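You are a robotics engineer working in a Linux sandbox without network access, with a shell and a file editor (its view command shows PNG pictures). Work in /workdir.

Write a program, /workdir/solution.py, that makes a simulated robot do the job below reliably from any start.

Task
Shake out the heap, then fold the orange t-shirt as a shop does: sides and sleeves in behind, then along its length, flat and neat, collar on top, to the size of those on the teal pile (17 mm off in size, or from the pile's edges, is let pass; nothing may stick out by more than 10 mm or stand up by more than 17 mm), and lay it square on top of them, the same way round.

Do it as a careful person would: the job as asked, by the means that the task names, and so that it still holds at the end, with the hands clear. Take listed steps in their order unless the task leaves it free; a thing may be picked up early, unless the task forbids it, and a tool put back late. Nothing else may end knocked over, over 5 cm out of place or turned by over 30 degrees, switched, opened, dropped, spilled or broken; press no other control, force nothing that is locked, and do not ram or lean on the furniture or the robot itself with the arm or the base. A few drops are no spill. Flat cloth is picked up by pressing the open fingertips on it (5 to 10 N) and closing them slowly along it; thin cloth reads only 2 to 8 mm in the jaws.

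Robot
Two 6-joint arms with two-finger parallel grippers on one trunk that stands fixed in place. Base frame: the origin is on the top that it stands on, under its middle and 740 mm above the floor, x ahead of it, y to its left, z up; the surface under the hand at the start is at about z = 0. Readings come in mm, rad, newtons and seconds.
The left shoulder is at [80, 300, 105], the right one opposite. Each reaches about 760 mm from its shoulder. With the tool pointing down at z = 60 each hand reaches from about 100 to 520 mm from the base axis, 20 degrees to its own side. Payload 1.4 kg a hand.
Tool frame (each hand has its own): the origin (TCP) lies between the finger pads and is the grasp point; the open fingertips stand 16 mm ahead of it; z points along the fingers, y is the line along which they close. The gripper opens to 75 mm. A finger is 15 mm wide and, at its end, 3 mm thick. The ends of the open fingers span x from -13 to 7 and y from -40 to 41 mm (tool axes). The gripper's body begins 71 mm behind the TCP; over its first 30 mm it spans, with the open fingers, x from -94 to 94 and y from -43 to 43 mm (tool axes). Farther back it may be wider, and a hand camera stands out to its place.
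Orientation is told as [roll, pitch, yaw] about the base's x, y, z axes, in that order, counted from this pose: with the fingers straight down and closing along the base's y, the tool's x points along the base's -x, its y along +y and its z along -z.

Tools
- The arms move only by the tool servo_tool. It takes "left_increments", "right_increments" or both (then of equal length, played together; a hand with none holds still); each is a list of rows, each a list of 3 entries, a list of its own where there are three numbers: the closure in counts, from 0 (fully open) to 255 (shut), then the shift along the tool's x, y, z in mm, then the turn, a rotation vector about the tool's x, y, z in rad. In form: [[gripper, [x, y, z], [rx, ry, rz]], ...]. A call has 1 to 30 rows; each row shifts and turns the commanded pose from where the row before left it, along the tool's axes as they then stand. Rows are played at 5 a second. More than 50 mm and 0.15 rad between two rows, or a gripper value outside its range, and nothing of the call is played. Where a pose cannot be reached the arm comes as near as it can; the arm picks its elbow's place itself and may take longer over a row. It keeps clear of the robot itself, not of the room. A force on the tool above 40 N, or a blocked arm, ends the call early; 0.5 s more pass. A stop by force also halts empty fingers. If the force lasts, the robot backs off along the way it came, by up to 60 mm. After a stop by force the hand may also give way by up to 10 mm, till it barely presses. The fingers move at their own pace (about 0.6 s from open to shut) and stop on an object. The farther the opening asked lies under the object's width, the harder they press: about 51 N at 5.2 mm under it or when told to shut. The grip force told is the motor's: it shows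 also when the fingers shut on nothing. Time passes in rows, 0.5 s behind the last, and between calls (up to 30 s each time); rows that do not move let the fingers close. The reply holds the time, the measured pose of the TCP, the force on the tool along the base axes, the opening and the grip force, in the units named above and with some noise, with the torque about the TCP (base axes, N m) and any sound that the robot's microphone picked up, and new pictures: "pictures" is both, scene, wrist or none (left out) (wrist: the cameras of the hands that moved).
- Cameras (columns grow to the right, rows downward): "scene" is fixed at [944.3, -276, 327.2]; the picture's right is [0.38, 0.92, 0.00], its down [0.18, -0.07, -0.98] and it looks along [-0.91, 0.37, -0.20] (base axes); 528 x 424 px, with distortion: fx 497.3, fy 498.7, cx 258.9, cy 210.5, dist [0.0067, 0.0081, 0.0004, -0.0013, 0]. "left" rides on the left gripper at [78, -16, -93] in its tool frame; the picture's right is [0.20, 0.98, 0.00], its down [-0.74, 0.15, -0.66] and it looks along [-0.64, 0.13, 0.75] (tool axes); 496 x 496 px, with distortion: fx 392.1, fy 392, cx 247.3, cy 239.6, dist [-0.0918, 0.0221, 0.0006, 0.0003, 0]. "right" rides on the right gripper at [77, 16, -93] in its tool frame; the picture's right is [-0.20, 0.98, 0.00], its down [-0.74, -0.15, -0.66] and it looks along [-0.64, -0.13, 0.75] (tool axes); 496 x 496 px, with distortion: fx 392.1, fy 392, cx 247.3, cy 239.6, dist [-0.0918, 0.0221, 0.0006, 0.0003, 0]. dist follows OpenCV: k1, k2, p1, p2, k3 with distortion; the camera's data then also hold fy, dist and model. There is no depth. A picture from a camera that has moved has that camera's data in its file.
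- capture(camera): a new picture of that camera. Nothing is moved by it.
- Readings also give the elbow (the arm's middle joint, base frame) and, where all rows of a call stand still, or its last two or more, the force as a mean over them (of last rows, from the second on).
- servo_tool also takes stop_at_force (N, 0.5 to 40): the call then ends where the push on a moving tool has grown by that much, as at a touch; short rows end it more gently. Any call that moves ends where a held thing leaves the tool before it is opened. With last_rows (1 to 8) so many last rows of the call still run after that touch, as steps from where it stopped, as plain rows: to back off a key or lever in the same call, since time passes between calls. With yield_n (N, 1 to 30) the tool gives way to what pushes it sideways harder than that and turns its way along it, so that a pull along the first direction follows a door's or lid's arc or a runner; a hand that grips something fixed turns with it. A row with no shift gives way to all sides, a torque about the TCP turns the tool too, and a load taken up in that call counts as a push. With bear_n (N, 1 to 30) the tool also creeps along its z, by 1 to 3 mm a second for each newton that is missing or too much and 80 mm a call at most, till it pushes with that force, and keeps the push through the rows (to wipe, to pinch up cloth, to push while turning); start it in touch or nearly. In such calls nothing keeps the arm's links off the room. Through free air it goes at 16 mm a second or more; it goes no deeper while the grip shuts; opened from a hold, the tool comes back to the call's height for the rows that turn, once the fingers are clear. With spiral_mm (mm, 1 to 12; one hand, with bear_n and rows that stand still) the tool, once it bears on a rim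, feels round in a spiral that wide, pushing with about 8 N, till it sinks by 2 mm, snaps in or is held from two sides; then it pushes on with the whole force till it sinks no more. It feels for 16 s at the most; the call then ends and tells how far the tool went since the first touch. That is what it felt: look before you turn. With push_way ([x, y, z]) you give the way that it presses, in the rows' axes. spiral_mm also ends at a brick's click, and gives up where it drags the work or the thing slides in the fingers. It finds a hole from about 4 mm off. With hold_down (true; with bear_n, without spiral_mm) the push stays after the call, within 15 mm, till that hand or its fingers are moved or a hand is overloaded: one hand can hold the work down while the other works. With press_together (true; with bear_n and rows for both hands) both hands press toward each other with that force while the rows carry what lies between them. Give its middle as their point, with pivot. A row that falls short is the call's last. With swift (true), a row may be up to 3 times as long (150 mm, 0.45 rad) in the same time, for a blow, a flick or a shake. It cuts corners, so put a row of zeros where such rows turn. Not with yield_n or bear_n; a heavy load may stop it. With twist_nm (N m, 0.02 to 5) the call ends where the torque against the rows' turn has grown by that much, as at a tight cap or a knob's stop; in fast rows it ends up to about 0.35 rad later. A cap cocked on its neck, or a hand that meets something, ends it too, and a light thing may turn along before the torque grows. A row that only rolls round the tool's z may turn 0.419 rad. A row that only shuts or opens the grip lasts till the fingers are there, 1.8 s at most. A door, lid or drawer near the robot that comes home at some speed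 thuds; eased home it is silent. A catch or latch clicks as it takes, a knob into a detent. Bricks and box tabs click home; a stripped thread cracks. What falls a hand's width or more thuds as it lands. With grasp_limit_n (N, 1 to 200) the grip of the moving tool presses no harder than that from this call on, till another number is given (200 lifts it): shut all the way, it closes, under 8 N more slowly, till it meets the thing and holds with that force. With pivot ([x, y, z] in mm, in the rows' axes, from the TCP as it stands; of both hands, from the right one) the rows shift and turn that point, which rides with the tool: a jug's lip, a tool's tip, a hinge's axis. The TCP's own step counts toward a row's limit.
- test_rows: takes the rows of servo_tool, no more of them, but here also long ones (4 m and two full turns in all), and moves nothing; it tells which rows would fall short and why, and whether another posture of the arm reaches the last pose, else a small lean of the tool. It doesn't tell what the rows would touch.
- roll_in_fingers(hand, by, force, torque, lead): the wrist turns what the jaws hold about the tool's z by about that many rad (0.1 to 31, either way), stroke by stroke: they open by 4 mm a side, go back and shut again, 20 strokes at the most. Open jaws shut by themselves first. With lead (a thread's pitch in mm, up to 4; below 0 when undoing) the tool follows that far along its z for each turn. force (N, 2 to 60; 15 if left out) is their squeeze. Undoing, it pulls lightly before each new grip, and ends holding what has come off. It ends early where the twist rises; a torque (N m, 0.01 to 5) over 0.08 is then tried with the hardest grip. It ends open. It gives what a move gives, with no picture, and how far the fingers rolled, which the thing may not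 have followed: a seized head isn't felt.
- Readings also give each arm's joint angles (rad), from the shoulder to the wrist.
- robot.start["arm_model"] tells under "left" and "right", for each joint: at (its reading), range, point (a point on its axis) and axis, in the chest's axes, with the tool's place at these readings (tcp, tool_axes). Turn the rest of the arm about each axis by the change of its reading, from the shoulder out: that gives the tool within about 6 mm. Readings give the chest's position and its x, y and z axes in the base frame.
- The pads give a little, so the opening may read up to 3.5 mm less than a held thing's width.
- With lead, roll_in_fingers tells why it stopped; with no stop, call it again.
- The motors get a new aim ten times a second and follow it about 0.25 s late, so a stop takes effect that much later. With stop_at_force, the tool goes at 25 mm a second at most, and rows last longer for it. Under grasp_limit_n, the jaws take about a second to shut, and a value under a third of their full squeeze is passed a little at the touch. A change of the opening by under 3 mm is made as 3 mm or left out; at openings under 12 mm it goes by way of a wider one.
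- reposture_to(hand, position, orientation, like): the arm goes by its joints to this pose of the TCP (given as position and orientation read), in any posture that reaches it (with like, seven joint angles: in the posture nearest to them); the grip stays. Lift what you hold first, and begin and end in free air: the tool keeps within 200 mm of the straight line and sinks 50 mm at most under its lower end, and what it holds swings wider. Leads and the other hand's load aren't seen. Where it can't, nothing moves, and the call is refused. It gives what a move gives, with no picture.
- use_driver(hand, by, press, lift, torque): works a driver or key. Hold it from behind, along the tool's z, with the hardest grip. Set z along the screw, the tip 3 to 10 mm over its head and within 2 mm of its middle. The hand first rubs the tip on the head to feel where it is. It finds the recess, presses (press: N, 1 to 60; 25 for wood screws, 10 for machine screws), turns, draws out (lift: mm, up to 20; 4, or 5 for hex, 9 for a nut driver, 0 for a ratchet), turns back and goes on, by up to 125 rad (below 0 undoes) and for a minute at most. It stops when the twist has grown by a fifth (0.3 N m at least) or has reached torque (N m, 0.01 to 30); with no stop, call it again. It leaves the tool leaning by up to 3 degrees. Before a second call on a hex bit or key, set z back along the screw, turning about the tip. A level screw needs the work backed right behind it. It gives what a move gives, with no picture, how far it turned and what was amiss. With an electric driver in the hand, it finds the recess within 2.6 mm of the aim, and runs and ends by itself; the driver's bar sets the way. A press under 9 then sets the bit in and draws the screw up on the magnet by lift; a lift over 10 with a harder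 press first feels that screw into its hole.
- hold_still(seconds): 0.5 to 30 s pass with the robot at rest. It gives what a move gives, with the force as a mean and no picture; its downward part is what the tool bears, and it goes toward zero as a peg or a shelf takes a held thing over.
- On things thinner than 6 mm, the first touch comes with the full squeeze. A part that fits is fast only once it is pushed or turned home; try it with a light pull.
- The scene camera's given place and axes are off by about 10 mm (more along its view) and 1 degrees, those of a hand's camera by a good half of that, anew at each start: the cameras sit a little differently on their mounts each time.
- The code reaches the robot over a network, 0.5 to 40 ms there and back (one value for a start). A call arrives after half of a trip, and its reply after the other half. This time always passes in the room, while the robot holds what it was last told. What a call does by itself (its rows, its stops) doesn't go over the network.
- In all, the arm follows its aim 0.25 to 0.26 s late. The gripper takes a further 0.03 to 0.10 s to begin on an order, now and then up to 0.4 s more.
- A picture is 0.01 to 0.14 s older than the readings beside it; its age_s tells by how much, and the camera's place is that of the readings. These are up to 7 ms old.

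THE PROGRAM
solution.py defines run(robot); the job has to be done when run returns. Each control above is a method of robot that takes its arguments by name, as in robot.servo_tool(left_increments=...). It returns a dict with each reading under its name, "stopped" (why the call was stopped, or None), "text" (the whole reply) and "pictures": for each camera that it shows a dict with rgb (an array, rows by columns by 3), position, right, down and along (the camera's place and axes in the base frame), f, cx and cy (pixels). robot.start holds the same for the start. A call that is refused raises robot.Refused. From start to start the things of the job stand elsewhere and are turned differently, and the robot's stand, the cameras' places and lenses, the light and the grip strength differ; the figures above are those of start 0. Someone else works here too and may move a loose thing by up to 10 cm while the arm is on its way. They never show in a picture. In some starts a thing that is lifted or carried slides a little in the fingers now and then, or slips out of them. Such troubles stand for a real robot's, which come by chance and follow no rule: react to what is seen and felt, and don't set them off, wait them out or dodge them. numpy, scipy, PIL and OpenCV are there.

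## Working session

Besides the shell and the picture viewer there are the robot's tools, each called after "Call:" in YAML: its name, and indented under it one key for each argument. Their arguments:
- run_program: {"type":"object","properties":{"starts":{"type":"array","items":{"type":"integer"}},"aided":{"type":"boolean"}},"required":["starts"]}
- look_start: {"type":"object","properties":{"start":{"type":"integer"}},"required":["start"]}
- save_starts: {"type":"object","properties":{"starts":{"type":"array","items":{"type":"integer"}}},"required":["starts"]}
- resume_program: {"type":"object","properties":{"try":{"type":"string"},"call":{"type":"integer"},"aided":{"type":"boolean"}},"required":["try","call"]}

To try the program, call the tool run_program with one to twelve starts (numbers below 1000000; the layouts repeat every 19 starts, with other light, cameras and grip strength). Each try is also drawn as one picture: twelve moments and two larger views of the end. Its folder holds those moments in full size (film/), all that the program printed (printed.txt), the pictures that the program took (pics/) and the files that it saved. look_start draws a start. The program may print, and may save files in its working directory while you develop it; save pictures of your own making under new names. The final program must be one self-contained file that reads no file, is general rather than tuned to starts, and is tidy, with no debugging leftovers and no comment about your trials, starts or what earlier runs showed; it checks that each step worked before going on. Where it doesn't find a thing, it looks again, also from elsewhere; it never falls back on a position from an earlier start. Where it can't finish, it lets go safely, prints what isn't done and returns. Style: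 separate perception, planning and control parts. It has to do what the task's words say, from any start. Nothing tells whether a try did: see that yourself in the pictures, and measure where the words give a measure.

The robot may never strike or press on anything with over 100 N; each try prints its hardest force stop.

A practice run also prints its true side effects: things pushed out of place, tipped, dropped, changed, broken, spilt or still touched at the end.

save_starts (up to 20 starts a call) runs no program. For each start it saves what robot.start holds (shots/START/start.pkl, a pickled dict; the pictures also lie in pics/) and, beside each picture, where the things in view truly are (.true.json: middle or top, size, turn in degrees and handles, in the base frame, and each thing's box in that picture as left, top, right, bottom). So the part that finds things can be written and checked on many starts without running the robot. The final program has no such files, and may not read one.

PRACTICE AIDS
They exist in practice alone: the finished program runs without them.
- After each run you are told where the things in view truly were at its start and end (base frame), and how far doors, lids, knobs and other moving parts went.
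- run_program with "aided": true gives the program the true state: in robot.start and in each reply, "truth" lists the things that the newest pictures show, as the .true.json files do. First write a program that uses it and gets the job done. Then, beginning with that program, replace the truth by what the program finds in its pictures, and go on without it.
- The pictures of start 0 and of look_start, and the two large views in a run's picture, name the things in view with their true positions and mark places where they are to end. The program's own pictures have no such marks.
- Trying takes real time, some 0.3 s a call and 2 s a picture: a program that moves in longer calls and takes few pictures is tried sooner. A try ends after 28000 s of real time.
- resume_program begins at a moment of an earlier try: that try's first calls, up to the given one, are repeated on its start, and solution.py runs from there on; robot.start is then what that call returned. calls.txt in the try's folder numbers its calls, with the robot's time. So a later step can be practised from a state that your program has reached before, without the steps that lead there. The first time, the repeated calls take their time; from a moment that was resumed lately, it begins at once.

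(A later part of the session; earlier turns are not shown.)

```bash
cd /workdir && cat src/b2_plan.py src/b3_moves.py src/b4_room.py
```

```text
# ---------------------------------------------------------------- planning: postures

TOOL_X, TOOL_Y, TOOL_Z = np.eye(3)


@dataclass
class Goal:
    """A place for the fingertips, and wishes: (tool axis, way it should point, weight in mm per rad)."""
    tip: np.ndarray
    wishes: list
    opening: float = 0.0
    firm: tuple = (5.0, 5.0, 5.0)

    def shifted(self, offset):
        return replace(self, tip=self.tip + offset)

    def flipped(self):
        """The same goal with the two fingers changed over."""
        return replace(self, wishes=[(axis * [-1, -1, 1], way, weight) for axis, way, weight in self.wishes])


class Body:
    """An arm at given readings as a set of balls, with how the joints move them."""
    HAND = np.array([[-44, 0, -140], [-44, 0, -90], [-60, 22, -85], [-60, -22, -85], [-20, 0, -35],
                     [30, 0, -110], [78, 0, -93], [0, 0, 5]], float)
    RADII = np.array([45, 45, 65, 54, 36, 36, 40, 50, 40, 40, 40, 45, 45, 45, 45, 35, 35, 22, 15, 30, 12.0])
    MOVED = np.arange(6) < np.array([0, 0, 0, 1, 2, 2, 2, 2, 3, 3, 3, 3, 4] + [6] * 8)[:, None]
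    BASE, WRIST = slice(0, 7), slice(12, None)

    def __init__(self, arm, q):
        tcp, tool, points, axes = chain = arm.chain(q)
        rotation, shift = arm.correction(arm.posture(q, chain))
        self.tip, self.tool = rotation @ (tcp + tool @ TIP) + shift, rotation @ tool
        foot, forearm = lifted(arm.foot, 0), points[3] - points[2]
        share = np.array([[0.25], [0.5], [0.75], [1.0]])
        self.balls = np.vstack([foot + [[0, -70, 0], [0, 70, 0], [0, 0, 35]], points[1],
                                points[1] + share * (points[2] - points[1]),
                                points[2] + share * forearm + (1 - share) * 55 * unit(cross(forearm, axes[2])),
                                points[4], tcp + self.HAND @ tool.T])
        self.heights = self.balls @ rotation[2] + shift[2]
        self.motion = cross(axes, self.balls[:, None] - points) * self.MOVED[..., None]
        self.tip_motion, self.axes = cross(axes, self.tip - points), axes


class Postures:
    """Finds joint readings that meet goals and keep clear of the robot, the table and the pile."""
    POLE = np.array([[14 - 0.084 * z, 0, z, 30] for z in range(0, 560, 40)])
    ARM_GAP, TABLE_GAP, JOINT_GAP = 38.0, 6.0, 0.1
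    REACH = 120.0, 800.0

    def __init__(self, arms, body_gap=18.0):
        self.arms, self.body_gap, self.obstacles = arms, body_gap, np.zeros((0, 4))

    def terms(self, q, bodies, goals):
        """Weighted misfits and their slopes by both arms' joints; the hard ones and the soft ones."""
        hard, soft = [], []

        def add(kind, misfit, weight, **slopes_by_hand):
            slope = np.zeros((len(misfit), 12))
            for name, block in slopes_by_hand.items():
                slope[:, 6 * HANDS.index(name):][:, :6] = block
            kind.append(weight * np.c_[misfit, slope])

        def too_near(first, radii, second, gap):
            offset = first[:, None] - second[:, :3]
            distance = np.linalg.norm(offset, axis=2)
            short = distance - radii[:, None] - second[:, 3] - gap
            i, j = np.nonzero(short < 0)
            return i, j, short[i, j], (offset[i, j] / distance[i, j, None])[:, None]

        for hand, goal in goals.items():
            body, limits = bodies[hand], self.arms[hand].limits
            add(hard, body.tip - goal.tip, np.c_[list(goal.firm)], **{hand: body.tip_motion.T})
            for axis, way, weight in goal.wishes:
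                now = body.tool @ axis
                add(soft, now - way, weight, **{hand: cross(body.axes, now).T})
            over = q[hand] - np.clip(q[hand], limits[:, 0] + self.JOINT_GAP, limits[:, 1] - self.JOINT_GAP)
            add(hard, over, 1500, **{hand: np.diag(over != 0)})
            balls, radii, motion = (part[Body.WRIST] for part in (body.balls, Body.RADII, body.motion))
            i, j, short, way = too_near(balls, radii, np.c_[body.balls, Body.RADII][Body.BASE], self.body_gap)
            add(hard, short, 3, **{hand: ((motion[i] - body.motion[j]) * way).sum(2)})
            i, _, short, way = too_near(body.balls[4:], Body.RADII[4:], self.POLE, self.body_gap)
            add(hard, short, 3, **{hand: (body.motion[4:][i] * way).sum(2)})
            i, _, short, way = too_near(balls[:-1], radii[:-1], self.obstacles, self.TABLE_GAP)
            add(hard, short, 3, **{hand: (motion[i] * way).sum(2)})
            short = (body.heights - Body.RADII)[Body.WRIST][:-1] - self.TABLE_GAP
            add(hard, short[short < 0], 3, **{hand: motion[:-1][short < 0, :, 2]})
        if len(bodies) == 2:
            left, right = bodies["left"], bodies["right"]
            i, j, short, way = too_near(left.balls, Body.RADII, np.c_[right.balls, Body.RADII], self.ARM_GAP)
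            add(hard, short, 3, left=(left.motion[i] * way).sum(2), right=-(right.motion[j] * way).sum(2))
        return np.vstack(hard), np.vstack([np.zeros((0, 13))] + soft)

    def solve(self, goals, start, rounds=25, stay=6.0):
        """Readings near the start that meet the goals, how far they miss (about mm), and the wishes' cost.

        Hands that have a start but no goal stand still and are kept clear of.
        """
        q = {hand: np.array(angles, float) for hand, angles in start.items()}
        free = np.repeat([hand in goals for hand in HANDS], 6)
        bodies = {hand: Body(self.arms[hand], q[hand]) for hand in q}
        best, damping = None, 400.0
        for _ in range(rounds):
            hard, soft = self.terms(q, bodies, goals)
            drift = stay * np.concatenate([q[hand] - start[hand] for hand in HANDS if hand in goals])
            cost = hard[:, 0] @ hard[:, 0] + soft[:, 0] @ soft[:, 0] + drift @ drift
            if best is None or cost < best[0]:
                settled = best is not None and best[0] - cost < 0.01 * cost + 0.02
                best, damping = (cost, q, hard, soft, drift), damping / 3
                if settled:
                    break
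            else:
                damping = damping * 6 + 300
            _, q, hard, soft, drift = best
            terms = np.vstack([hard, soft])
            slope = terms[:, 1:][:, free]
            change = np.zeros(12)
            change[free] = -np.linalg.solve(slope.T @ slope + (damping + stay ** 2) * np.eye(free.sum()),
                                            slope.T @ terms[:, 0] + stay * drift)
            change *= min(1.0, 0.35 / max(np.abs(change).max(), 1e-9))
            q = {hand: angles + change[6 * HANDS.index(hand):][:6] for hand, angles in q.items()}
            bodies = {hand: Body(self.arms[hand], q[hand]) if hand in goals else bodies[hand] for hand in q}
        _, q, hard, soft, _ = best
        return q, np.linalg.norm(hard[:, 0]) / 3, np.linalg.norm(soft[:, 0])

    def follow(self, courses, start):
        """Paths along the hands' lists of goals, with the worst miss and the worst cost on the way."""
        paths, q, miss, cost = {hand: [] for hand in courses}, start, 0.0, 0.0
        for goals in zip(*courses.values()):
            q, this_miss, this_cost = self.solve(dict(zip(courses, goals)), q)
            miss, cost = max(miss, this_miss), max(cost, this_cost)
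            for hand, goal in zip(courses, goals):
                paths[hand].append((q[hand], goal.opening))
        return paths, miss, cost

    def search(self, courses, others, limit=300.0):
        """The best way to begin these courses: its cost, its readings, and the hands that do it flipped."""
        options, best = {}, (np.inf, None, ())
        for hand, course in courses.items():
            options[hand] = self.beginnings(hand, course, limit)
            if not options[hand]:
                return best
        for choice in sorted(itertools.product(*options.values()), key=lambda parts: max(p[0] for p in parts)):
            if max(part[0] for part in choice) < best[0]:
                start = {**others, **{hand: part[1] for hand, part in zip(courses, choice)}}
                flipped = [hand for hand, part in zip(courses, choice) if part[2]]
                paths, miss, cost = self.follow({hand: [goal.flipped() if hand in flipped else goal for goal in course]
                                                 for hand, course in courses.items()}, start)
                if 10 * miss + cost < best[0]:
                    best = 10 * miss + cost, {hand: path[0][0] for hand, path in paths.items()}, flipped
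        return best

    def beginnings(self, hand, course, limit):
        """Ways for one hand alone to begin a course: (cost, readings, flipped)."""
        arm, first, found = self.arms[hand], course[0], []
        if not all(self.REACH[0] < np.linalg.norm(goal.tip[:2] - arm.foot) < self.REACH[1] for goal in course):
            return found
        rough = replace(first, wishes=[wish for wish in first.wishes if wish[0][2]])
        q = self.solve({hand: rough}, {hand: arm.seed(first.tip, 0.0)}, stay=1.0)[0][hand]
        _, tool, _, axes = arm.chain(q)
        for flipped in (False, True):
            goals = [goal.flipped() if flipped else goal for goal in course]
            axis, way, _ = next(wish for wish in goals[0].wishes if not wish[0][2])
            roll = wrap(q[5] + np.arctan2(cross(tool @ axis, way) @ axes[5], (tool @ axis) @ way))
            if abs(roll) < 2.7:
                start, miss, cost = self.solve({hand: goals[0]}, {hand: np.r_[q[:5], roll]}, 40, stay=1.0)
                if 10 * miss + cost < limit:
                    _, miss, cost = self.follow({hand: goals}, start)
                    found.append((10 * miss + cost, start[hand], flipped))
        return [option for option in found if option[0] < limit]

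    def transit(self, ends, start, lowest):
        """Paths through free air to the end readings: evenly by the joints, bent round what is in the way."""
        paths, miss, q = {hand: [] for hand in ends}, 0.0, dict(start)
        count = int(max(np.abs(ends[hand] - start[hand]).max() for hand in ends) / 0.25) + 1
        for left in range(count, 1, -1):
            q.update({hand: q[hand] + (ends[hand] - q[hand]) / left for hand in ends})
            tips = {hand: self.arms[hand].true_pose(q[hand])[0] for hand in ends}
            goals = {hand: Goal(lifted(tip, max(tip[2], lowest)), [], firm=(0.1, 0.1, 5.0 * (tip[2] < lowest) + 0.1))
                     for hand, tip in tips.items()}
            q, this_miss, _ = self.solve(goals, q, stay=40.0)
            miss = max(miss, this_miss)
            for hand in ends:
                paths[hand].append(q[hand])
        return {hand: paths[hand] + [ends[hand]] for hand in ends}, miss


# ---------------------------------------------------------------- planning: the hands' courses

SIDES = {"left": 1, "right": -1}


@dataclass
class Jaws:
    """A hand at a side edge of a piece of cloth (side: 1 toward +v, -1 toward -v).

    The tips are at u, z, and v out from the middle. The fingers lean from straight down toward
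    the middle, and roll about their own axis. They turn toward +u by toe within the plane of
    the pads, and by skew about the vertical. Care tells how closely these angles have to be met.
    """
    frame: Frame
    side: int
    u: float
    v: float
    z: float
    lean: float
    roll: float = 0.0
    toe: float = 0.0
    skew: float = 0.0
    opening: float = 0.0
    care: float = 1.0

    def goal(self):
        along, across = Frame(self.frame.origin, self.frame.angle + self.side * self.skew).axes
        ahead, inward = lifted(along, 0), lifted(-self.side * across, 0)
        pointing = np.sin(self.lean) * inward - np.cos(self.lean) * UP
        pointing = np.cos(self.toe) * pointing + np.sin(self.toe) * ahead
        closing = np.cos(self.lean) * inward + np.sin(self.lean) * UP
        closing = -self.side * (np.cos(self.roll) * closing - np.sin(self.roll) * ahead)
        closing = unit(closing - pointing * (closing @ pointing))
        return Goal(lifted(self.frame.world([self.u, self.side * self.v]), self.z),
                    [(TOOL_Z, pointing, 30 * self.care), (TOOL_Y, closing, 60 * self.care)], self.opening)

    def moved(self, out=0.0, up=0.0):
        """Drawn back along the fingers till it is so much farther out, and raised."""
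        return replace(self, u=self.u - out * np.tan(self.skew), v=self.v + out, z=self.z + up)

    def opened(self, opening):
        """At another opening, with the lower fingertip in the same place."""
        half = (opening - self.opening) / 2
        return replace(self.moved(-half * np.cos(self.lean) * np.cos(self.skew), half * np.sin(self.lean)),
                       opening=opening)

    def toward(self, other, steps):
        """Even steps from here to another pose."""
        def numbers(jaws, angle):
            return np.r_[jaws.frame.origin, angle, jaws.u, jaws.v, jaws.z,
                         jaws.lean, jaws.roll, jaws.toe, jaws.skew, jaws.opening, jaws.care]

        angle = self.frame.angle
        ends = numbers(self, angle), numbers(other, angle + wrap(other.frame.angle - angle))
        return [Jaws(Frame(row[:2], row[2]), self.side, *row[3:]) for row in np.linspace(*ends, steps + 1)[1:]]


def goals_of(poses):
    return {hand: [jaws.goal() for jaws in course] for hand, course in poses.items()}


def upright(tip, across, opening):
    """Fingers straight down, closing along a level line."""
    return Goal(tip, [(TOOL_Y, lifted(across, 0), 150), (TOOL_Z, -UP, 20)], opening)


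class SideFold:
    """One side and its sleeve folded in: the hand pinches the cuff and lays it across the back."""
    CUFF = np.array([119.0, 246.8])         # the place on the cuff's edge that is taken
    OUTWARD = unit([0.54, 0.84])
    SLEEVE = np.array([125.0, 225.0])
    SPAN, MARGIN, EASY = 29.0, 4.0, 15.0
    ORDER = (-1, 1)

    def __init__(self, side):
        self.side, mirror = side, np.array([1, side])
        self.line, self.land = (90.0, 14.0) if side == self.ORDER[0] else (85.0, 22.0)
        self.outward, self.sleeve = self.OUTWARD * mirror, self.SLEEVE * mirror
        self.inner = self.CUFF * mirror - (self.SPAN + self.MARGIN) * self.outward
        self.edge = np.array([self.outward[1], -self.outward[0]])
        self.onward = self.outward * [-1, 1]

    def grip(self, sleeve, share_open):
        """The inner finger stays in its place while the outer one closes on it."""
        middle = sleeve.world(self.inner + self.outward * self.SPAN * share_open / 2)
        return upright(lifted(middle, 2.0), self.outward @ sleeve.axes, self.SPAN * share_open)

    def course(self, shirt, sleeve, tool, start, held, steps):
        """Goals over the shirt for a tool that stands at the start and holds this point of the pattern."""
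        end = shirt.world([held[0] - 15, self.side * (2 * self.line + 10) - held[1]])
        first = bearing(self.edge @ sleeve.axes)
        swing = wrap(bearing((self.edge * [1, -1]) @ shirt.axes) - first)
        edge_in_tool, goals = tool.T @ lifted(heading(first), 0), []
        for time in np.linspace(0, 1, steps + 1)[1:]:
            share, rise = (1 - np.cos(np.pi * time)) / 2, np.sin(np.pi * time)
            tip = lifted(start + share * (end - start) + 20 * rise * shirt.axes[0], 4 + (self.land - 4) * time + 50 * rise)
            pointing = unit(lifted(np.tan(0.7 * time) * self.onward @ shirt.axes, -1))
            goals.append(Goal(tip, [(edge_in_tool, lifted(heading(first + swing * share), 0), 40),
                                    (TOOL_Z, pointing, 20)]))
        return goals

    def outline(self, shirt):
        """The whole move in a few goals."""
        across = lifted(self.outward @ shirt.axes, 0)
        tool = np.c_[cross(across, -UP), across, -UP]
        return [self.grip(shirt, 0.5)] + self.course(shirt, shirt, tool, shirt.world(self.inner), self.inner, 5)

    def plan(self, postures, shirt, limit):
        """The least cost, and the hand that does it at that."""
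        return min((postures.search({hand: self.outline(shirt)}, {}, limit)[0], hand) for hand in HANDS)


class CollarFold:
    """The strip folded in half: both hands pinch its shoulders and take them over to the hem."""
    GRIP_U, LEAN, OPENING, MARGIN, BITE = 48.0, 0.5, 36.0, 7.0, 15.0
    HEIGHT, BEYOND, POWER, EASY = 185.0, 30.0, 1.6, 24.0

    def __init__(self, strip):
        self.length = strip.length
        self.open = {hand: Jaws(strip.collar, side, self.GRIP_U, strip.width / 2 + self.MARGIN, 1.0, self.LEAN, np.pi)
                     .opened(self.OPENING) for hand, side in SIDES.items()}
        self.held = {hand: replace(jaws, v=strip.width / 2 - self.BITE, z=24.0, lean=0.6, opening=0.0)
                     for hand, jaws in self.open.items()}

    def arch(self, steps):
        """Over to the hem, rolling with the cloth."""
        courses = {hand: [] for hand in HANDS}
        for (hand, held), angle in itertools.product(self.held.items(), np.linspace(0, np.pi, steps + 1)[1:]):
            shape, foot = (2.0, held.z) if angle < np.pi / 2 else (self.POWER, 26.0)
            way = heading(angle) / np.linalg.norm(heading(angle), shape)
            courses[hand].append(replace(
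                held, u=held.u + (self.length + self.BEYOND - 2 * held.u) * (1 - way[0]) / 2,
                z=foot + (self.HEIGHT - foot) * way[1], lean=np.interp(angle, [0, 1.57, 3.14], [held.lean, 1.2, 1.15]),
                roll=np.interp(angle, [0, 1.57, 2.3, 3.14], [np.pi, 1.57, 1.1, 0.1])))
        return courses

    def outline(self):
        arch = self.arch(8)
        return goals_of({hand: [self.open[hand], self.held[hand]] + arch[hand] for hand in HANDS})


class Carry:
    """The packet taken by the middle of its sides and carried slack, so that it hangs as a stiff trough."""
    LEAN, OPENING, GAP, DEPTH, BITE = 1.25, 54.0, 12.0, 20.0, 17.0
    GRIP_U, SLACK, HEIGHT, BEND, EASY = -6.0, 22.0, 150.0, 6.0, 25.0
    SLANTS = list(itertools.product((-0.6, -0.3, 0.0, 0.3, 0.6, 0.8), (0.3, 0.6, 0.9, 1.2)))

    def __init__(self, packet, pile, slants):
        """Slants: for each hand, its toe and lean on the pile."""
        self.edge, self.held, self.laid = {}, {}, {}
        for hand, (toe, lean) in slants.items():
            side, half = SIDES[hand], packet.width / 2
            self.edge[hand] = Jaws(packet.frame, side, self.GRIP_U - self.BITE * np.tan(toe), half, 1.0, self.LEAN, skew=toe)
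            self.held[hand] = self.edge[hand].moved(-self.BITE, 22.0)
            self.laid[hand] = Jaws(pile.frame, side, self.GRIP_U, half - self.BITE - self.BEND * (self.LEAN - lean),
                                   PILE_TOP + 18, lean, toe=toe, care=2.0)

    @classmethod
    def best_slants(cls, postures, packet, pile):
        """How each hand best stands at its side of the pile: as nearly level and square as its arm allows."""
        def cost(slants):
            slanting = sum(10 * abs(toe) + 22 * abs(lean - 1.2) for toe, lean in slants.values())
            return slanting, max(cls.EASY, postures.search(cls(packet, pile, slants).outline(), {})[0])

        alone = [{slant: cost({hand: slant}) for slant in cls.SLANTS} for hand in HANDS]
        least = {pair: alone[0][pair[0]][0] + alone[1][pair[1]][0] + max(alone[0][pair[0]][1], alone[1][pair[1]][1])
                 for pair in itertools.product(cls.SLANTS, repeat=2)}
        lowest, best = np.inf, None
        for pair in sorted(least, key=least.get)[:80]:
            if least[pair] < lowest:
                total = sum(cost(dict(zip(HANDS, pair))))
                if total < lowest:
                    lowest, best = total, dict(zip(HANDS, pair))
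        return best

    def scooping(self, depth, up=0.0, share_open=1.0):
        return {hand: replace(edge.moved(-depth, up).opened(self.OPENING * share_open), care=4 if share_open == 1 else 1)
                for hand, edge in self.edge.items()}

    def slack(self, poses, z):
        return {hand: replace(jaws, z=z, v=jaws.v - self.SLACK, lean=min(jaws.lean, 0.8), care=0.7)
                for hand, jaws in poses.items()}

    def outline(self):
        up, over = self.slack(self.held, self.HEIGHT), self.slack(self.laid, self.HEIGHT)
        return goals_of({hand: [self.scooping(-self.GAP)[hand], self.scooping(self.DEPTH)[hand], up[hand]]
                         + up[hand].toward(over[hand], 4) + [laid, laid.moved(40, 10)] for hand, laid in self.laid.items()})


@dataclass
class Slide:
    """Cloth pressed and taken along over the table from one frame to another.

    Presses: for each hand, its point and the bearing of its fingers' line, in the cloth's frame.
    """
    start: Frame
    end: Frame
    presses: dict
    z: float
    opening: float = 70.0

    @property
    def radius(self):
        return max(130.0, *(np.linalg.norm(point) for point, _ in self.presses.values()))

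    def courses(self, steps):
        return {hand: [upright(lifted(frame.world(point), self.z), heading(frame.angle + line), self.opening)
                       for frame in self.start.toward(self.end, steps)] for hand, (point, line) in self.presses.items()}

    def outline(self):
        return self.courses(2 + int(abs(self.end.angle - self.start.angle) / 0.7))


def pile_as_balls(pile):
    spots = itertools.product(np.linspace(-95, 95, 5), np.linspace(-75, 75, 4))
    return np.array([[*pile.frame.world(spot), PILE_TOP - 25, 30.0] for spot in spots])


# ---------------------------------------------------------------- planning: where the cloth should lie

class Room:
    """Finds places for the cloth: on the table, clear of the robot and the pile, and handy for the arms."""
    PLATE = np.array([[-40, -98], [40, -98], [40, 0], [40, 98], [-40, 98]])
    OVERHANG, CLEAR = 30.0, 8.0

    def __init__(self, arms, shirt):
        self.postures = Postures(arms, body_gap=30.0)
        pole = Postures.POLE[0, :2] + 45 * heading(np.linspace(-1.5, 1.5, 7)).T
        self.robot = np.vstack([pole] + [arm.foot + self.PLATE for arm in arms.values()])
        self.table = self.taken = np.vstack([self.robot, shirt.world(OUTLINE)])

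    def set_pile(self, pile):
        """The table is known to reach all round the robot, the pile and the shirt's first place."""
        corners = pile.frame.world(pile.outline * 1.08)
        self.taken = np.vstack([self.robot, *np.linspace(corners, np.roll(corners, 1, 0), 6)])
        self.table = cv2.convexHull(np.float32(np.vstack([self.table, corners])))[:, 0].astype(float)
        self.postures.obstacles = pile_as_balls(pile)

    def holds(self, frame, outline, clear=CLEAR):
        if nearest_edge(frame.world(outline), self.table)[0].max() > self.OVERHANG:
            return False
        return all(cv2.pointPolygonTest(np.float32(outline), point, True) < -clear
                   for point in frame.local(self.taken).tolist())

    def best_place(self, frame, outline, angles, shifts, strains, limit):
        """The frame in which the greatest of the strains and the way there are least; None if all pass the limit."""
        corners, middle = frame.world(outline), (outline.min(0) + outline.max(0)) / 2
        places = [Frame(frame.world(middle) + shift, frame.angle + angle).at(-middle)
                  for *shift, angle in itertools.product(shifts, shifts, angles)]
        efforts = np.array([0.15 * np.linalg.norm(place.world(outline) - corners, axis=1).mean() for place in places])
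        best, lowest = None, np.inf
        for k in np.argsort(efforts):
            bound = min(limit, lowest - efforts[k] - 3)
            if bound <= 0:
                break
            if self.holds(places[k], outline) and self.holds(frame.toward(places[k], 2)[1], outline, -20.0):
                strain = worst_strain(strains, self.postures, places[k], bound)
                if strain < bound:
                    best, lowest = places[k], strain + efforts[k]
        return best


def side_strain(side):
    """A strain tells how much more a move costs, with the cloth in some frame, than where it is easy."""
    return lambda postures, shirt, limit: SideFold(side).plan(postures, shirt, limit + SideFold.EASY)[0] - SideFold.EASY


def collar_strain(length, width, middle=0.0):
    def strain(postures, frame, limit):
        outline = CollarFold(Piece(frame.at([middle, 0]), length, width)).outline()
        return postures.search(outline, {}, limit + CollarFold.EASY)[0] - CollarFold.EASY
    return strain


def carry_strain(packet, pile, slants):
    def strain(postures, frame, limit):
        outline = Carry(replace(packet, frame=frame), pile, slants).outline()
        return postures.search(outline, {}, limit + Carry.EASY)[0] - Carry.EASY
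    return strain


def worst_strain(strains, postures, frame, limit):
    worst = 0.0
    for strain in strains:
        if worst < limit:
            worst = max(worst, strain(postures, frame, limit))
    return worst


def plan_slide(postures, piece, end, z):
    """How a piece is best taken to another frame: by two hands, or else by one that leads it."""
    start, inner = piece.frame, np.array([piece.length, piece.width]) / 2 - 40
    lines = np.arange(6) * np.pi / 6
    options = []
    if piece.length < 300:
        options += [(0.0, {hand: (np.zeros(2), line)}) for hand in HANDS for line in lines]
    else:
        pairs = [([0, 1], [0, -1]), ([-0.4, 1], [-0.4, -1])] if piece.width > 250 else [([0.9, 0], [-0.6, 0])]
        options += [(0.0, {"left": (inner * left, line), "right": (inner * right, line)})
                    for left, right in pairs for line in lines[::3]]
        way = start.toward(end, 2)[1].axes @ (end.origin - start.origin)
        moment = (end.angle - start.angle) * (piece.length ** 2 + piece.width ** 2) / 12
        for point in itertools.product(*np.linspace(-inner, inner, 9).T):
            astray = abs(point[0] * way[1] - point[1] * way[0] - moment) - 0.4 * way @ point
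            options += [(100 + 0.5 * astray / max(np.linalg.norm(way), 1.0), {hand: (np.array(point), 0.0)})
                        for hand in HANDS]
    best, lowest = None, np.inf
    for penalty, presses in sorted(options, key=lambda option: option[0]):
        if penalty < lowest:
            slide = Slide(start, end, presses, z)
            cost = postures.search(slide.outline(), {}, 40.0)[0]
            if cost < 40 and cost + penalty < lowest:
                best, lowest = slide, cost + penalty
    return best
```

```bash
cd /workdir && cat src/c_control.py src/e_skills.py
```

```text
# ---------------------------------------------------------------- control

def other_hand(hand):
    return HANDS[hand == HANDS[0]]


def closure(opening):
    return int(np.clip(round(255 * (1 - opening / FULL_OPEN)), 0, 255))


class Driver:
    """Moves the arms along paths given in true coordinates, and keeps what they report.

    A path is a list of (joint readings, opening in mm), one for each row.
    """
    ROW_MM, ROW_RAD = 48.0, 0.145

    def __init__(self, robot):
        self.robot, self.reply = robot, robot.start
        chest = np.array(self.reply["chest position"])
        self.arms = {hand: Arm(self.reply["arm_model"][hand], chest) for hand in HANDS}
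        self.postures, self.aim, self.told = Postures(self.arms), {}, {}
        self.opening = {hand: FULL_OPEN for hand in HANDS}
        for hand in HANDS:
            self.take_up(hand)

    def joints(self, hand):
        return np.array(self.reply[hand + "_joint angles"])[Arm.JOINTS]

    def pose(self, hand):
        return self.arms[hand].true_pose(self.joints(hand))

    def aimed(self, hand):
        return self.arms[hand].true_pose(self.aim[hand])

    def width(self, hand):
        return self.reply[hand + "_gripper_width"]

    def take_up(self, hand):
        """Count the next rows from where the hand stands."""
        self.aim[hand] = self.joints(hand)
        self.told[hand] = self.arms[hand].chain(self.aim[hand])[:2]

    def rows_between(self, hand, first, second, pace=1.0):
        (p0, r0), (p1, r1) = (self.arms[hand].chain(q)[:2] for q in (first, second))
        return max(np.linalg.norm(p1 - p0) / self.ROW_MM, np.linalg.norm(turn_between(r0, r1)) / self.ROW_RAD) / pace

    def play(self, paths, pictures="none", swift=False, **options):
        """Play the hands' paths together. Returns whether they were played to the end as asked."""
        count = max(len(path) for path in paths.values())
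        paths = {hand: path + path[-1:] * (count - len(path)) for hand, path in paths.items()}
        last, steps = {hand: self.aim[hand] for hand in paths}, []
        for k in range(count):
            for parts in itertools.count(1):
                cuts = {hand: np.linspace(last[hand], path[k][0], parts + 1) for hand, path in paths.items()}
                if all(self.rows_between(hand, *pair, 3 if swift else 1) <= 1
                       for hand, cut in cuts.items() for pair in zip(cut, cut[1:])):
                    break
            steps += [{hand: (cuts[hand][part + 1], path[k][1]) for hand, path in paths.items()} for part in range(parts)]
            last = {hand: path[k][0] for hand, path in paths.items()}
        if swift:
            options["swift"] = True
        for first in range(0, len(steps), 30):
            rows = {hand + "_increments": [self.row(hand, *step[hand]) for step in steps[first:first + 30]]
                    for hand in paths}
            self.reply = self.robot.servo_tool(pictures=pictures if first + 30 >= len(steps) else "none",
                                               **rows, **options)
            short = [hand for hand in paths if hand + " hand out of reach" in self.reply["text"]]
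            if short or self.reply["stopped"]:
                for hand in paths if self.reply["stopped"] else short:
                    self.take_up(hand)
                return False
        return True

    def row(self, hand, q, opening):
        (p0, r0), (p1, r1) = self.told[hand], self.arms[hand].chain(q)[:2]
        self.told[hand], self.aim[hand], self.opening[hand] = (p1, r1), q, opening
        return [closure(opening), (r0.T @ (p1 - p0)).tolist(), (r0.T @ turn_between(r0, r1)).tolist()]

    def travel(self, ends, openings=None, lowest=75.0, pictures="none"):
        """Take empty hands through free air to these readings."""
        routes, _ = self.postures.transit(ends, self.aim, lowest)
        count = len(next(iter(routes.values())))
        paths, last = {hand: [] for hand in ends}, dict(self.aim)
        for k in range(count):
            rows = int(max(self.rows_between(hand, last[hand], routes[hand][k], 2) for hand in ends)) + 1
            for hand in ends:
                opening = (openings or self.opening)[hand]
                paths[hand] += [(q, opening) for q in np.linspace(last[hand], routes[hand][k], rows + 1)[1:]]
                last[hand] = routes[hand][k]
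        return self.play({hand: path + path[-1:] * (1 if pictures == "none" else 2) for hand, path in paths.items()},
                         pictures, swift=True)

    def follow(self, courses, pictures="none", **options):
        """Take the hands along lists of goals."""
        paths, miss, _ = self.postures.follow(courses, self.aim)
        return self.play(paths, pictures, **options) and miss < 8

    def straight(self, hand, tip, rows, opening=None):
        """Goals along a straight line, with the tool as it stands."""
        start, tool = self.aimed(hand)
        wishes = [(TOOL_Y, tool[:, 1], 100), (TOOL_Z, tool[:, 2], 30)]
        return [Goal(place, wishes, self.opening[hand] if opening is None else opening)
                for place in np.linspace(start, tip, rows + 1)[1:]]

    def still(self, hand, rows=1, opening=None):
        return [(self.aim[hand], self.opening[hand] if opening is None else opening)] * rows


class Eyes:
    """Aims the hand cameras and takes views."""
    WRISTS = {1: (1.45, 1.2, 1.9), -1: (1.45, 1.94, -1.9)}     # rolled either way, the camera looks down
    FREE_RAY = np.array([0.0, -0.25, 1.0])                      # the middle of what the fingers leave free
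    PARK = np.array([-0.45, -0.15, 1.6, 1.4, 1.57, 0.0])
    HEIGHT = 410.0

    def __init__(self, driver):
        self.driver, self.mount, self.fingers = driver, {}, {}
        for hand in HANDS:
            place, axes = View(driver.reply["pictures"][hand]).given
            tcp, tool = driver.told[hand]
            self.mount[hand] = tool.T @ (place - tcp) - TIP, tool.T @ axes

    def posture_for(self, hand, target, roll, plumb):
        """Joint readings from which the hand's camera looks down on the target; if plumb, from right above it."""
        arm = self.driver.arms[hand]
        place, axes = self.mount[hand]

        def misfit(q):
            tip, tool = arm.true_pose(np.r_[q, self.WRISTS[roll]])
            eye, ray = tip + tool @ place, -UP if plumb else tool @ axes @ self.FREE_RAY
            hit = eye[:2] - ray[:2] * eye[2] / min(ray[2], -0.2)
            return np.r_[hit - target, 2 * (eye[2] - self.HEIGHT), 3000 * (q[1] - np.clip(q[1], -0.42, 0.45))]

        q = np.array([bearing(target - arm.foot) * arm.axes[0, 2] - 0.35 * roll, -0.2, 1.5])
        for _ in range(12):
            residual, jacobian = slopes(misfit, q)
            q = q - np.clip(np.linalg.lstsq(jacobian, residual, rcond=None)[0], -0.25, 0.25)
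        return np.r_[q, self.WRISTS[roll]]

    def park(self, *hands):
        away = [hand for hand in hands if np.abs(self.driver.aim[hand] - self.PARK).max() > 0.05]
        if away:
            self.driver.travel({hand: self.PARK for hand in away}, dict.fromkeys(away, FULL_OPEN))

    def look_from(self, postures):
        """Move the given hands to these joint readings and take their cameras' views."""
        driver = self.driver
        if not driver.travel(postures, dict.fromkeys(postures, FULL_OPEN), pictures="wrist"):
            driver.play({hand: driver.still(hand, 2, FULL_OPEN) for hand in postures}, "wrist")
        return [self.view(hand) for hand in postures]

    def view(self, hand):
        driver = self.driver
        view = View(driver.reply["pictures"][hand], driver.arms[hand], driver.joints(hand))
        if hand in self.fingers:
            view.labels[self.fingers[hand]] = HIDDEN
        for other in HANDS:
            tcp, _, points, _ = driver.arms[other].chain(driver.joints(other))
            foot = lifted(points[0], 0)
            view.hide_links([foot, *points[1:3]] if other == hand else [foot, *points[1:], tcp])
        return view

    def look_at(self, hand, target, roll=1, plumb=False):
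        self.park(other_hand(hand))
        return self.look_from({hand: self.posture_for(hand, np.asarray(target), roll, plumb)})[0]

    def handiest(self, point):
        return min(HANDS, key=lambda hand: abs(np.linalg.norm(point - self.driver.arms[hand].foot) - 390))

    def look_over(self, points):
        """Views of these points, each by the hand that sees it best; the hand that is out begins."""
        order = sorted(HANDS, key=lambda hand: -np.abs(self.driver.aim[hand] - self.PARK).max())
        return [self.look_at(hand, point) for hand in order for point in points if self.handiest(point) == hand]

    def look_round(self, frame):
        """Views from above the corners of a folded shirt."""
        corners = frame.world(Piece(frame, 260.0, 220.0).outline)
        return [self.look_at(self.handiest(frame.origin), corner, plumb=True) for corner in corners]

    def sweep(self):
        """Views of all the table within reach."""
        def swung(angle):
            return np.r_[angle, -0.2, 1.45, self.WRISTS[1]]

        self.park(*HANDS)
        views = [view for angle in (-0.9, -0.35, 0.1) for view in self.look_from(dict.fromkeys(HANDS, swung(angle)))]
        for hand in HANDS:
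            self.driver.travel({other_hand(hand): swung(-0.6)})
            views += self.look_from({hand: swung(0.6)})
        return views

    def study(self, hand, points):
        """Views of these points from many postures, high and low, from which the arm's errors show."""
        arm, views = self.driver.arms[hand], []
        reach = np.linalg.norm(points - arm.foot, axis=1)
        for roll in (1, -1):
            views += [self.look_at(hand, points[k], roll) for k in np.argsort(reach * -roll) if 230 < reach[k] < 700]
        for k in np.argsort(np.abs(reach - 440))[:2]:
            out = unit(points[k] - arm.foot)
            tip = arm.foot + out * np.clip(reach[k] - 20, 260, 500)
            goal = Goal(lifted(tip, 130), [(TOOL_Y, cross(UP, lifted(out, 0)), 50), (TOOL_Z, unit(lifted(0.42 * out, -1)), 50)])
            q, miss, _ = self.driver.postures.solve({hand: goal}, {hand: arm.seed(tip, 0.0)}, stay=1.0)
            if miss < 2 and reach[k] < 640:
                self.park(other_hand(hand))
                views += self.look_from(q)
        return views

    def learn_fingers(self, views):
        """Blank each hand's own fingers in its views from now on. Returns where their tips show."""
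        tips = {}
        for hand in HANDS:
            own = [view for view in views if view.arm is self.driver.arms[hand]]
            mask, tips[hand] = find_fingers(own)
            self.fingers[hand] = grown(mask, 3)
            for view in own:
                view.labels[self.fingers[hand]] = HIDDEN
        return tips


class Hands:
    """What the hands do to cloth: pinch, scoop, let go, pat and slide."""
    FEASIBLE = 110.0

    def __init__(self, driver, eyes):
        self.driver, self.eyes, self.postures = driver, eyes, driver.postures
        self.flipped, self.bias = (), {}

    def paths(self, courses, start=None):
        """Joint paths along goals, with the fingers' order and the corrections found for this move."""
        fitted = {hand: [(goal.flipped() if hand in self.flipped else goal).shifted(self.bias[hand]) for goal in course]
                  for hand, course in courses.items()}
        return self.postures.follow(fitted, start or self.driver.aim)[0]

    def move(self, courses, push=0.0):
        """Follow goals, pressing down with so many newtons. Returns whether that ran to its end."""
        arms = self.driver.arms
        return self.driver.play({hand: [(arms[hand].pressing(q, push), opening) for q, opening in path]
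                                 for hand, path in self.paths(courses).items()})

    def glide(self, first, second, steps):
        return self.move(goals_of({hand: first[hand].toward(second[hand], steps) + [second[hand]] for hand in first}))

    def correct(self, goals, axes=(1, 1, 0)):
        """Aim the next moves off by most of what the hands now miss these goals by."""
        for hand, goal in goals.items():
            self.bias[hand] = self.bias[hand] + 0.7 * np.clip(goal.tip - self.driver.pose(hand)[0], -12, 12) * axes

    def prepare(self, outline, height=70.0):
        """Choose the postures for a move and park the idle hand. Returns the readings above its beginning."""
        self.eyes.park(*(hand for hand in HANDS if hand not in outline))
        cost, q, self.flipped = self.postures.search(outline, self.driver.aim)
        if cost > self.FEASIBLE:
            raise Trouble("the arms cannot reach")
        self.bias = {hand: np.zeros(3) for hand in HANDS}
        rising = {hand: [course[0].shifted(z * UP) for z in (height / 2, height)] for hand, course in outline.items()}
        return {hand: path[-1][0] for hand, path in self.paths(rising, {**self.driver.aim, **q}).items()}

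    def begin(self, outline, height=70.0):
        """Bring the hands to hover over the beginning of a move."""
        first = {hand: course[0] for hand, course in outline.items()}
        lowest = height + min(goal.tip[2] for goal in first.values())
        if not self.driver.travel(self.prepare(outline, height), {hand: goal.opening for hand, goal in first.items()}, lowest):
            raise Trouble("the way was blocked")

    def descend(self, goals, last=14.0):
        """Come down to just over these goals, and take out what the hands miss them by."""
        self.move({hand: [goal.shifted(z * UP) for z in (45, 30, last, last)] for hand, goal in goals.items()})
        self.correct(goals)

    def holding(self, thinnest, thickest=np.inf, hands=HANDS):
        return all(thinnest < self.driver.width(hand) < thickest for hand in hands)

    def pinch(self, hand, grip):
        """Press the open fingertips on the cloth and close them slowly. Returns where the inner one landed."""
        self.descend({hand: grip(1.0)})
        self.move({hand: [grip(1.0)]})
        self.move({hand: [grip(1.0)] * 2}, 7.0)
        outward = unit(grip(1.0).tip - grip(0.0).tip)
        landed = self.driver.pose(hand)[0] - outward * self.driver.width(hand) / 2
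        self.move({hand: [grip(share).shifted(-8 * outward) for share in (*np.linspace(1, 0, 7)[1:], 0)]}, 7.0)
        return landed[:2]

    def nip(self, fold):
        """Stand the outer fingers on the table beside the cloth's edges, close them over those, and lift a little."""
        self.descend({hand: jaws.goal() for hand, jaws in fold.open.items()})
        shut = {hand: replace(jaws.moved(-6), opening=0.0) for hand, jaws in fold.open.items()}
        return (self.move(goals_of({hand: [jaws.moved(0, 6), jaws, jaws] for hand, jaws in fold.open.items()}), 0.5)
                and self.move(goals_of({hand: jaws.toward(shut[hand], 6) + [shut[hand]]
                                        for hand, jaws in fold.open.items()}), 1.0)
                and self.glide(shut, fold.held, 3))

    def scoop(self, carry):
        """Slide the lower fingers under the packet's sides, close the upper ones down on it, and lift a little."""
        def course(poses):
            return goals_of({hand: [pose[hand] for pose in poses] for hand in HANDS})

        self.descend({hand: jaws.goal() for hand, jaws in carry.scooping(-carry.GAP).items()}, 10.0)
        depths = np.r_[-carry.GAP, np.linspace(-carry.GAP, carry.DEPTH, 8), carry.DEPTH]
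        shares = np.r_[np.linspace(1, 0, 8)[1:], 0]
        return (self.move(course([carry.scooping(depth) for depth in depths]), 0.5)
                and self.move(course([carry.scooping(carry.DEPTH, 0, share) for share in shares]), 2.0)
                and self.glide(carry.scooping(carry.DEPTH, 3, 0), carry.held, 4))

    def slip_out(self, poses, out=45.0, rise=6.0):
        """Open the upper fingers and draw the lower ones out from under the cloth's sides."""
        courses = {}
        for hand, jaws in poses.items():
            wide = replace(jaws.opened(26.0), care=1.0)
            away = replace(wide, u=wide.u - out * np.sin(wide.toe + wide.skew), v=wide.v + out * np.cos(wide.toe + wide.skew),
                           z=wide.z + rise)
            courses[hand] = jaws.toward(wide, 2) + [wide] + wide.toward(away, 6) + away.toward(away.moved(5, 70), 2)
        self.move(goals_of(courses))

    def let_go(self, hand, way):
        """Open a pinch and draw the fingers back out of the cloth."""
        driver = self.driver
        driver.play({hand: driver.still(hand, 2, 34.0)})
        back = driver.aimed(hand)[0] + lifted(30 * way, 15)
        driver.follow({hand: driver.straight(hand, back, 4) + driver.straight(hand, back + 50 * UP, 1)})

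    def pat(self, points, z, height, force=6.0):
        """Press the cloth flat at these points, with the hand that reaches them best."""
        driver, options = self.driver, []
        for hand in HANDS:
            arm, stands, total = driver.arms[hand], [], 0.0
            for point in points:
                goal = Goal(lifted(point, z), [(TOOL_Y, cross(UP, lifted(unit(point - arm.foot), 0)), 60), (TOOL_Z, -UP, 20)])
                q, miss, cost = self.postures.solve({hand: goal}, {hand: arm.seed(point, 0.0)}, stay=1.0)
                total += min(10 * miss + cost, 100)
                if 10 * miss + cost < 40:
                    stands.append((goal.tip, q[hand]))
            options.append((total, hand, stands))
        _, hand, stands = min(options, key=lambda option: option[0])
        arm, path = driver.arms[hand], []
        for tip, low in stands:
            tool = arm.true_pose(low)[1]
            wishes = [(TOOL_Y, tool[:, 1], 60), (TOOL_Z, tool[:, 2], 20)]
            near, middle, top = (self.postures.solve({hand: Goal(tip + up * UP, wishes)}, {hand: low})[0][hand]
                                 for up in (6, 0.45 * height, height))
            press = arm.pressing(low, force)
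            path += [(q, 20.0) for q in (top, top, middle, near, press, press, middle, top)]
        self.eyes.park(other_hand(hand))
        if path and driver.travel({hand: path[0][0]}, {hand: 20.0}, z + height + 25):
            driver.play({hand: path})

    def slide(self, slide, force):
        """Press on the cloth and take it along over the table."""
        self.begin(slide.outline())
        steps = int(max(np.linalg.norm(slide.end.origin - slide.start.origin) / 12,
                        abs(slide.end.angle - slide.start.angle) * slide.radius / 12)) + 2
        courses = slide.courses(steps)
        self.descend({hand: course[0] for hand, course in courses.items()}, 25.0)
        self.move({hand: [course[0].shifted(8 * UP)] for hand, course in courses.items()})
        self.move({hand: course[:1] + course + course[-1:] for hand, course in courses.items()}, force)
        self.rise(*courses)

    def rise(self, *hands):
        driver = self.driver
        tips = {hand: driver.pose(hand)[0] for hand in hands}
        driver.follow({hand: [goal for up in (5, 35, 75) for goal in driver.straight(hand, tip + up * UP, 1)]
                       for hand, tip in tips.items()})

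    def put_down(self):
        """Lower what the hands may hold, open them and go clear."""
        driver = self.driver
        tips = {hand: driver.aimed(hand)[0] for hand in HANDS if driver.opening[hand] < 5}
        if tips:
            driver.follow({hand: driver.straight(hand, lifted(tip, min(tip[2], PILE_TOP + 25)), 8) for hand, tip in tips.items()})
            driver.play({hand: driver.still(hand, 3, 30.0) for hand in tips})
            driver.follow({hand: driver.straight(hand, driver.aimed(hand)[0] - 45 * driver.aimed(hand)[1][:, 2], 5) for hand in tips})
            self.rise(*tips)
        self.eyes.park(*HANDS)
```

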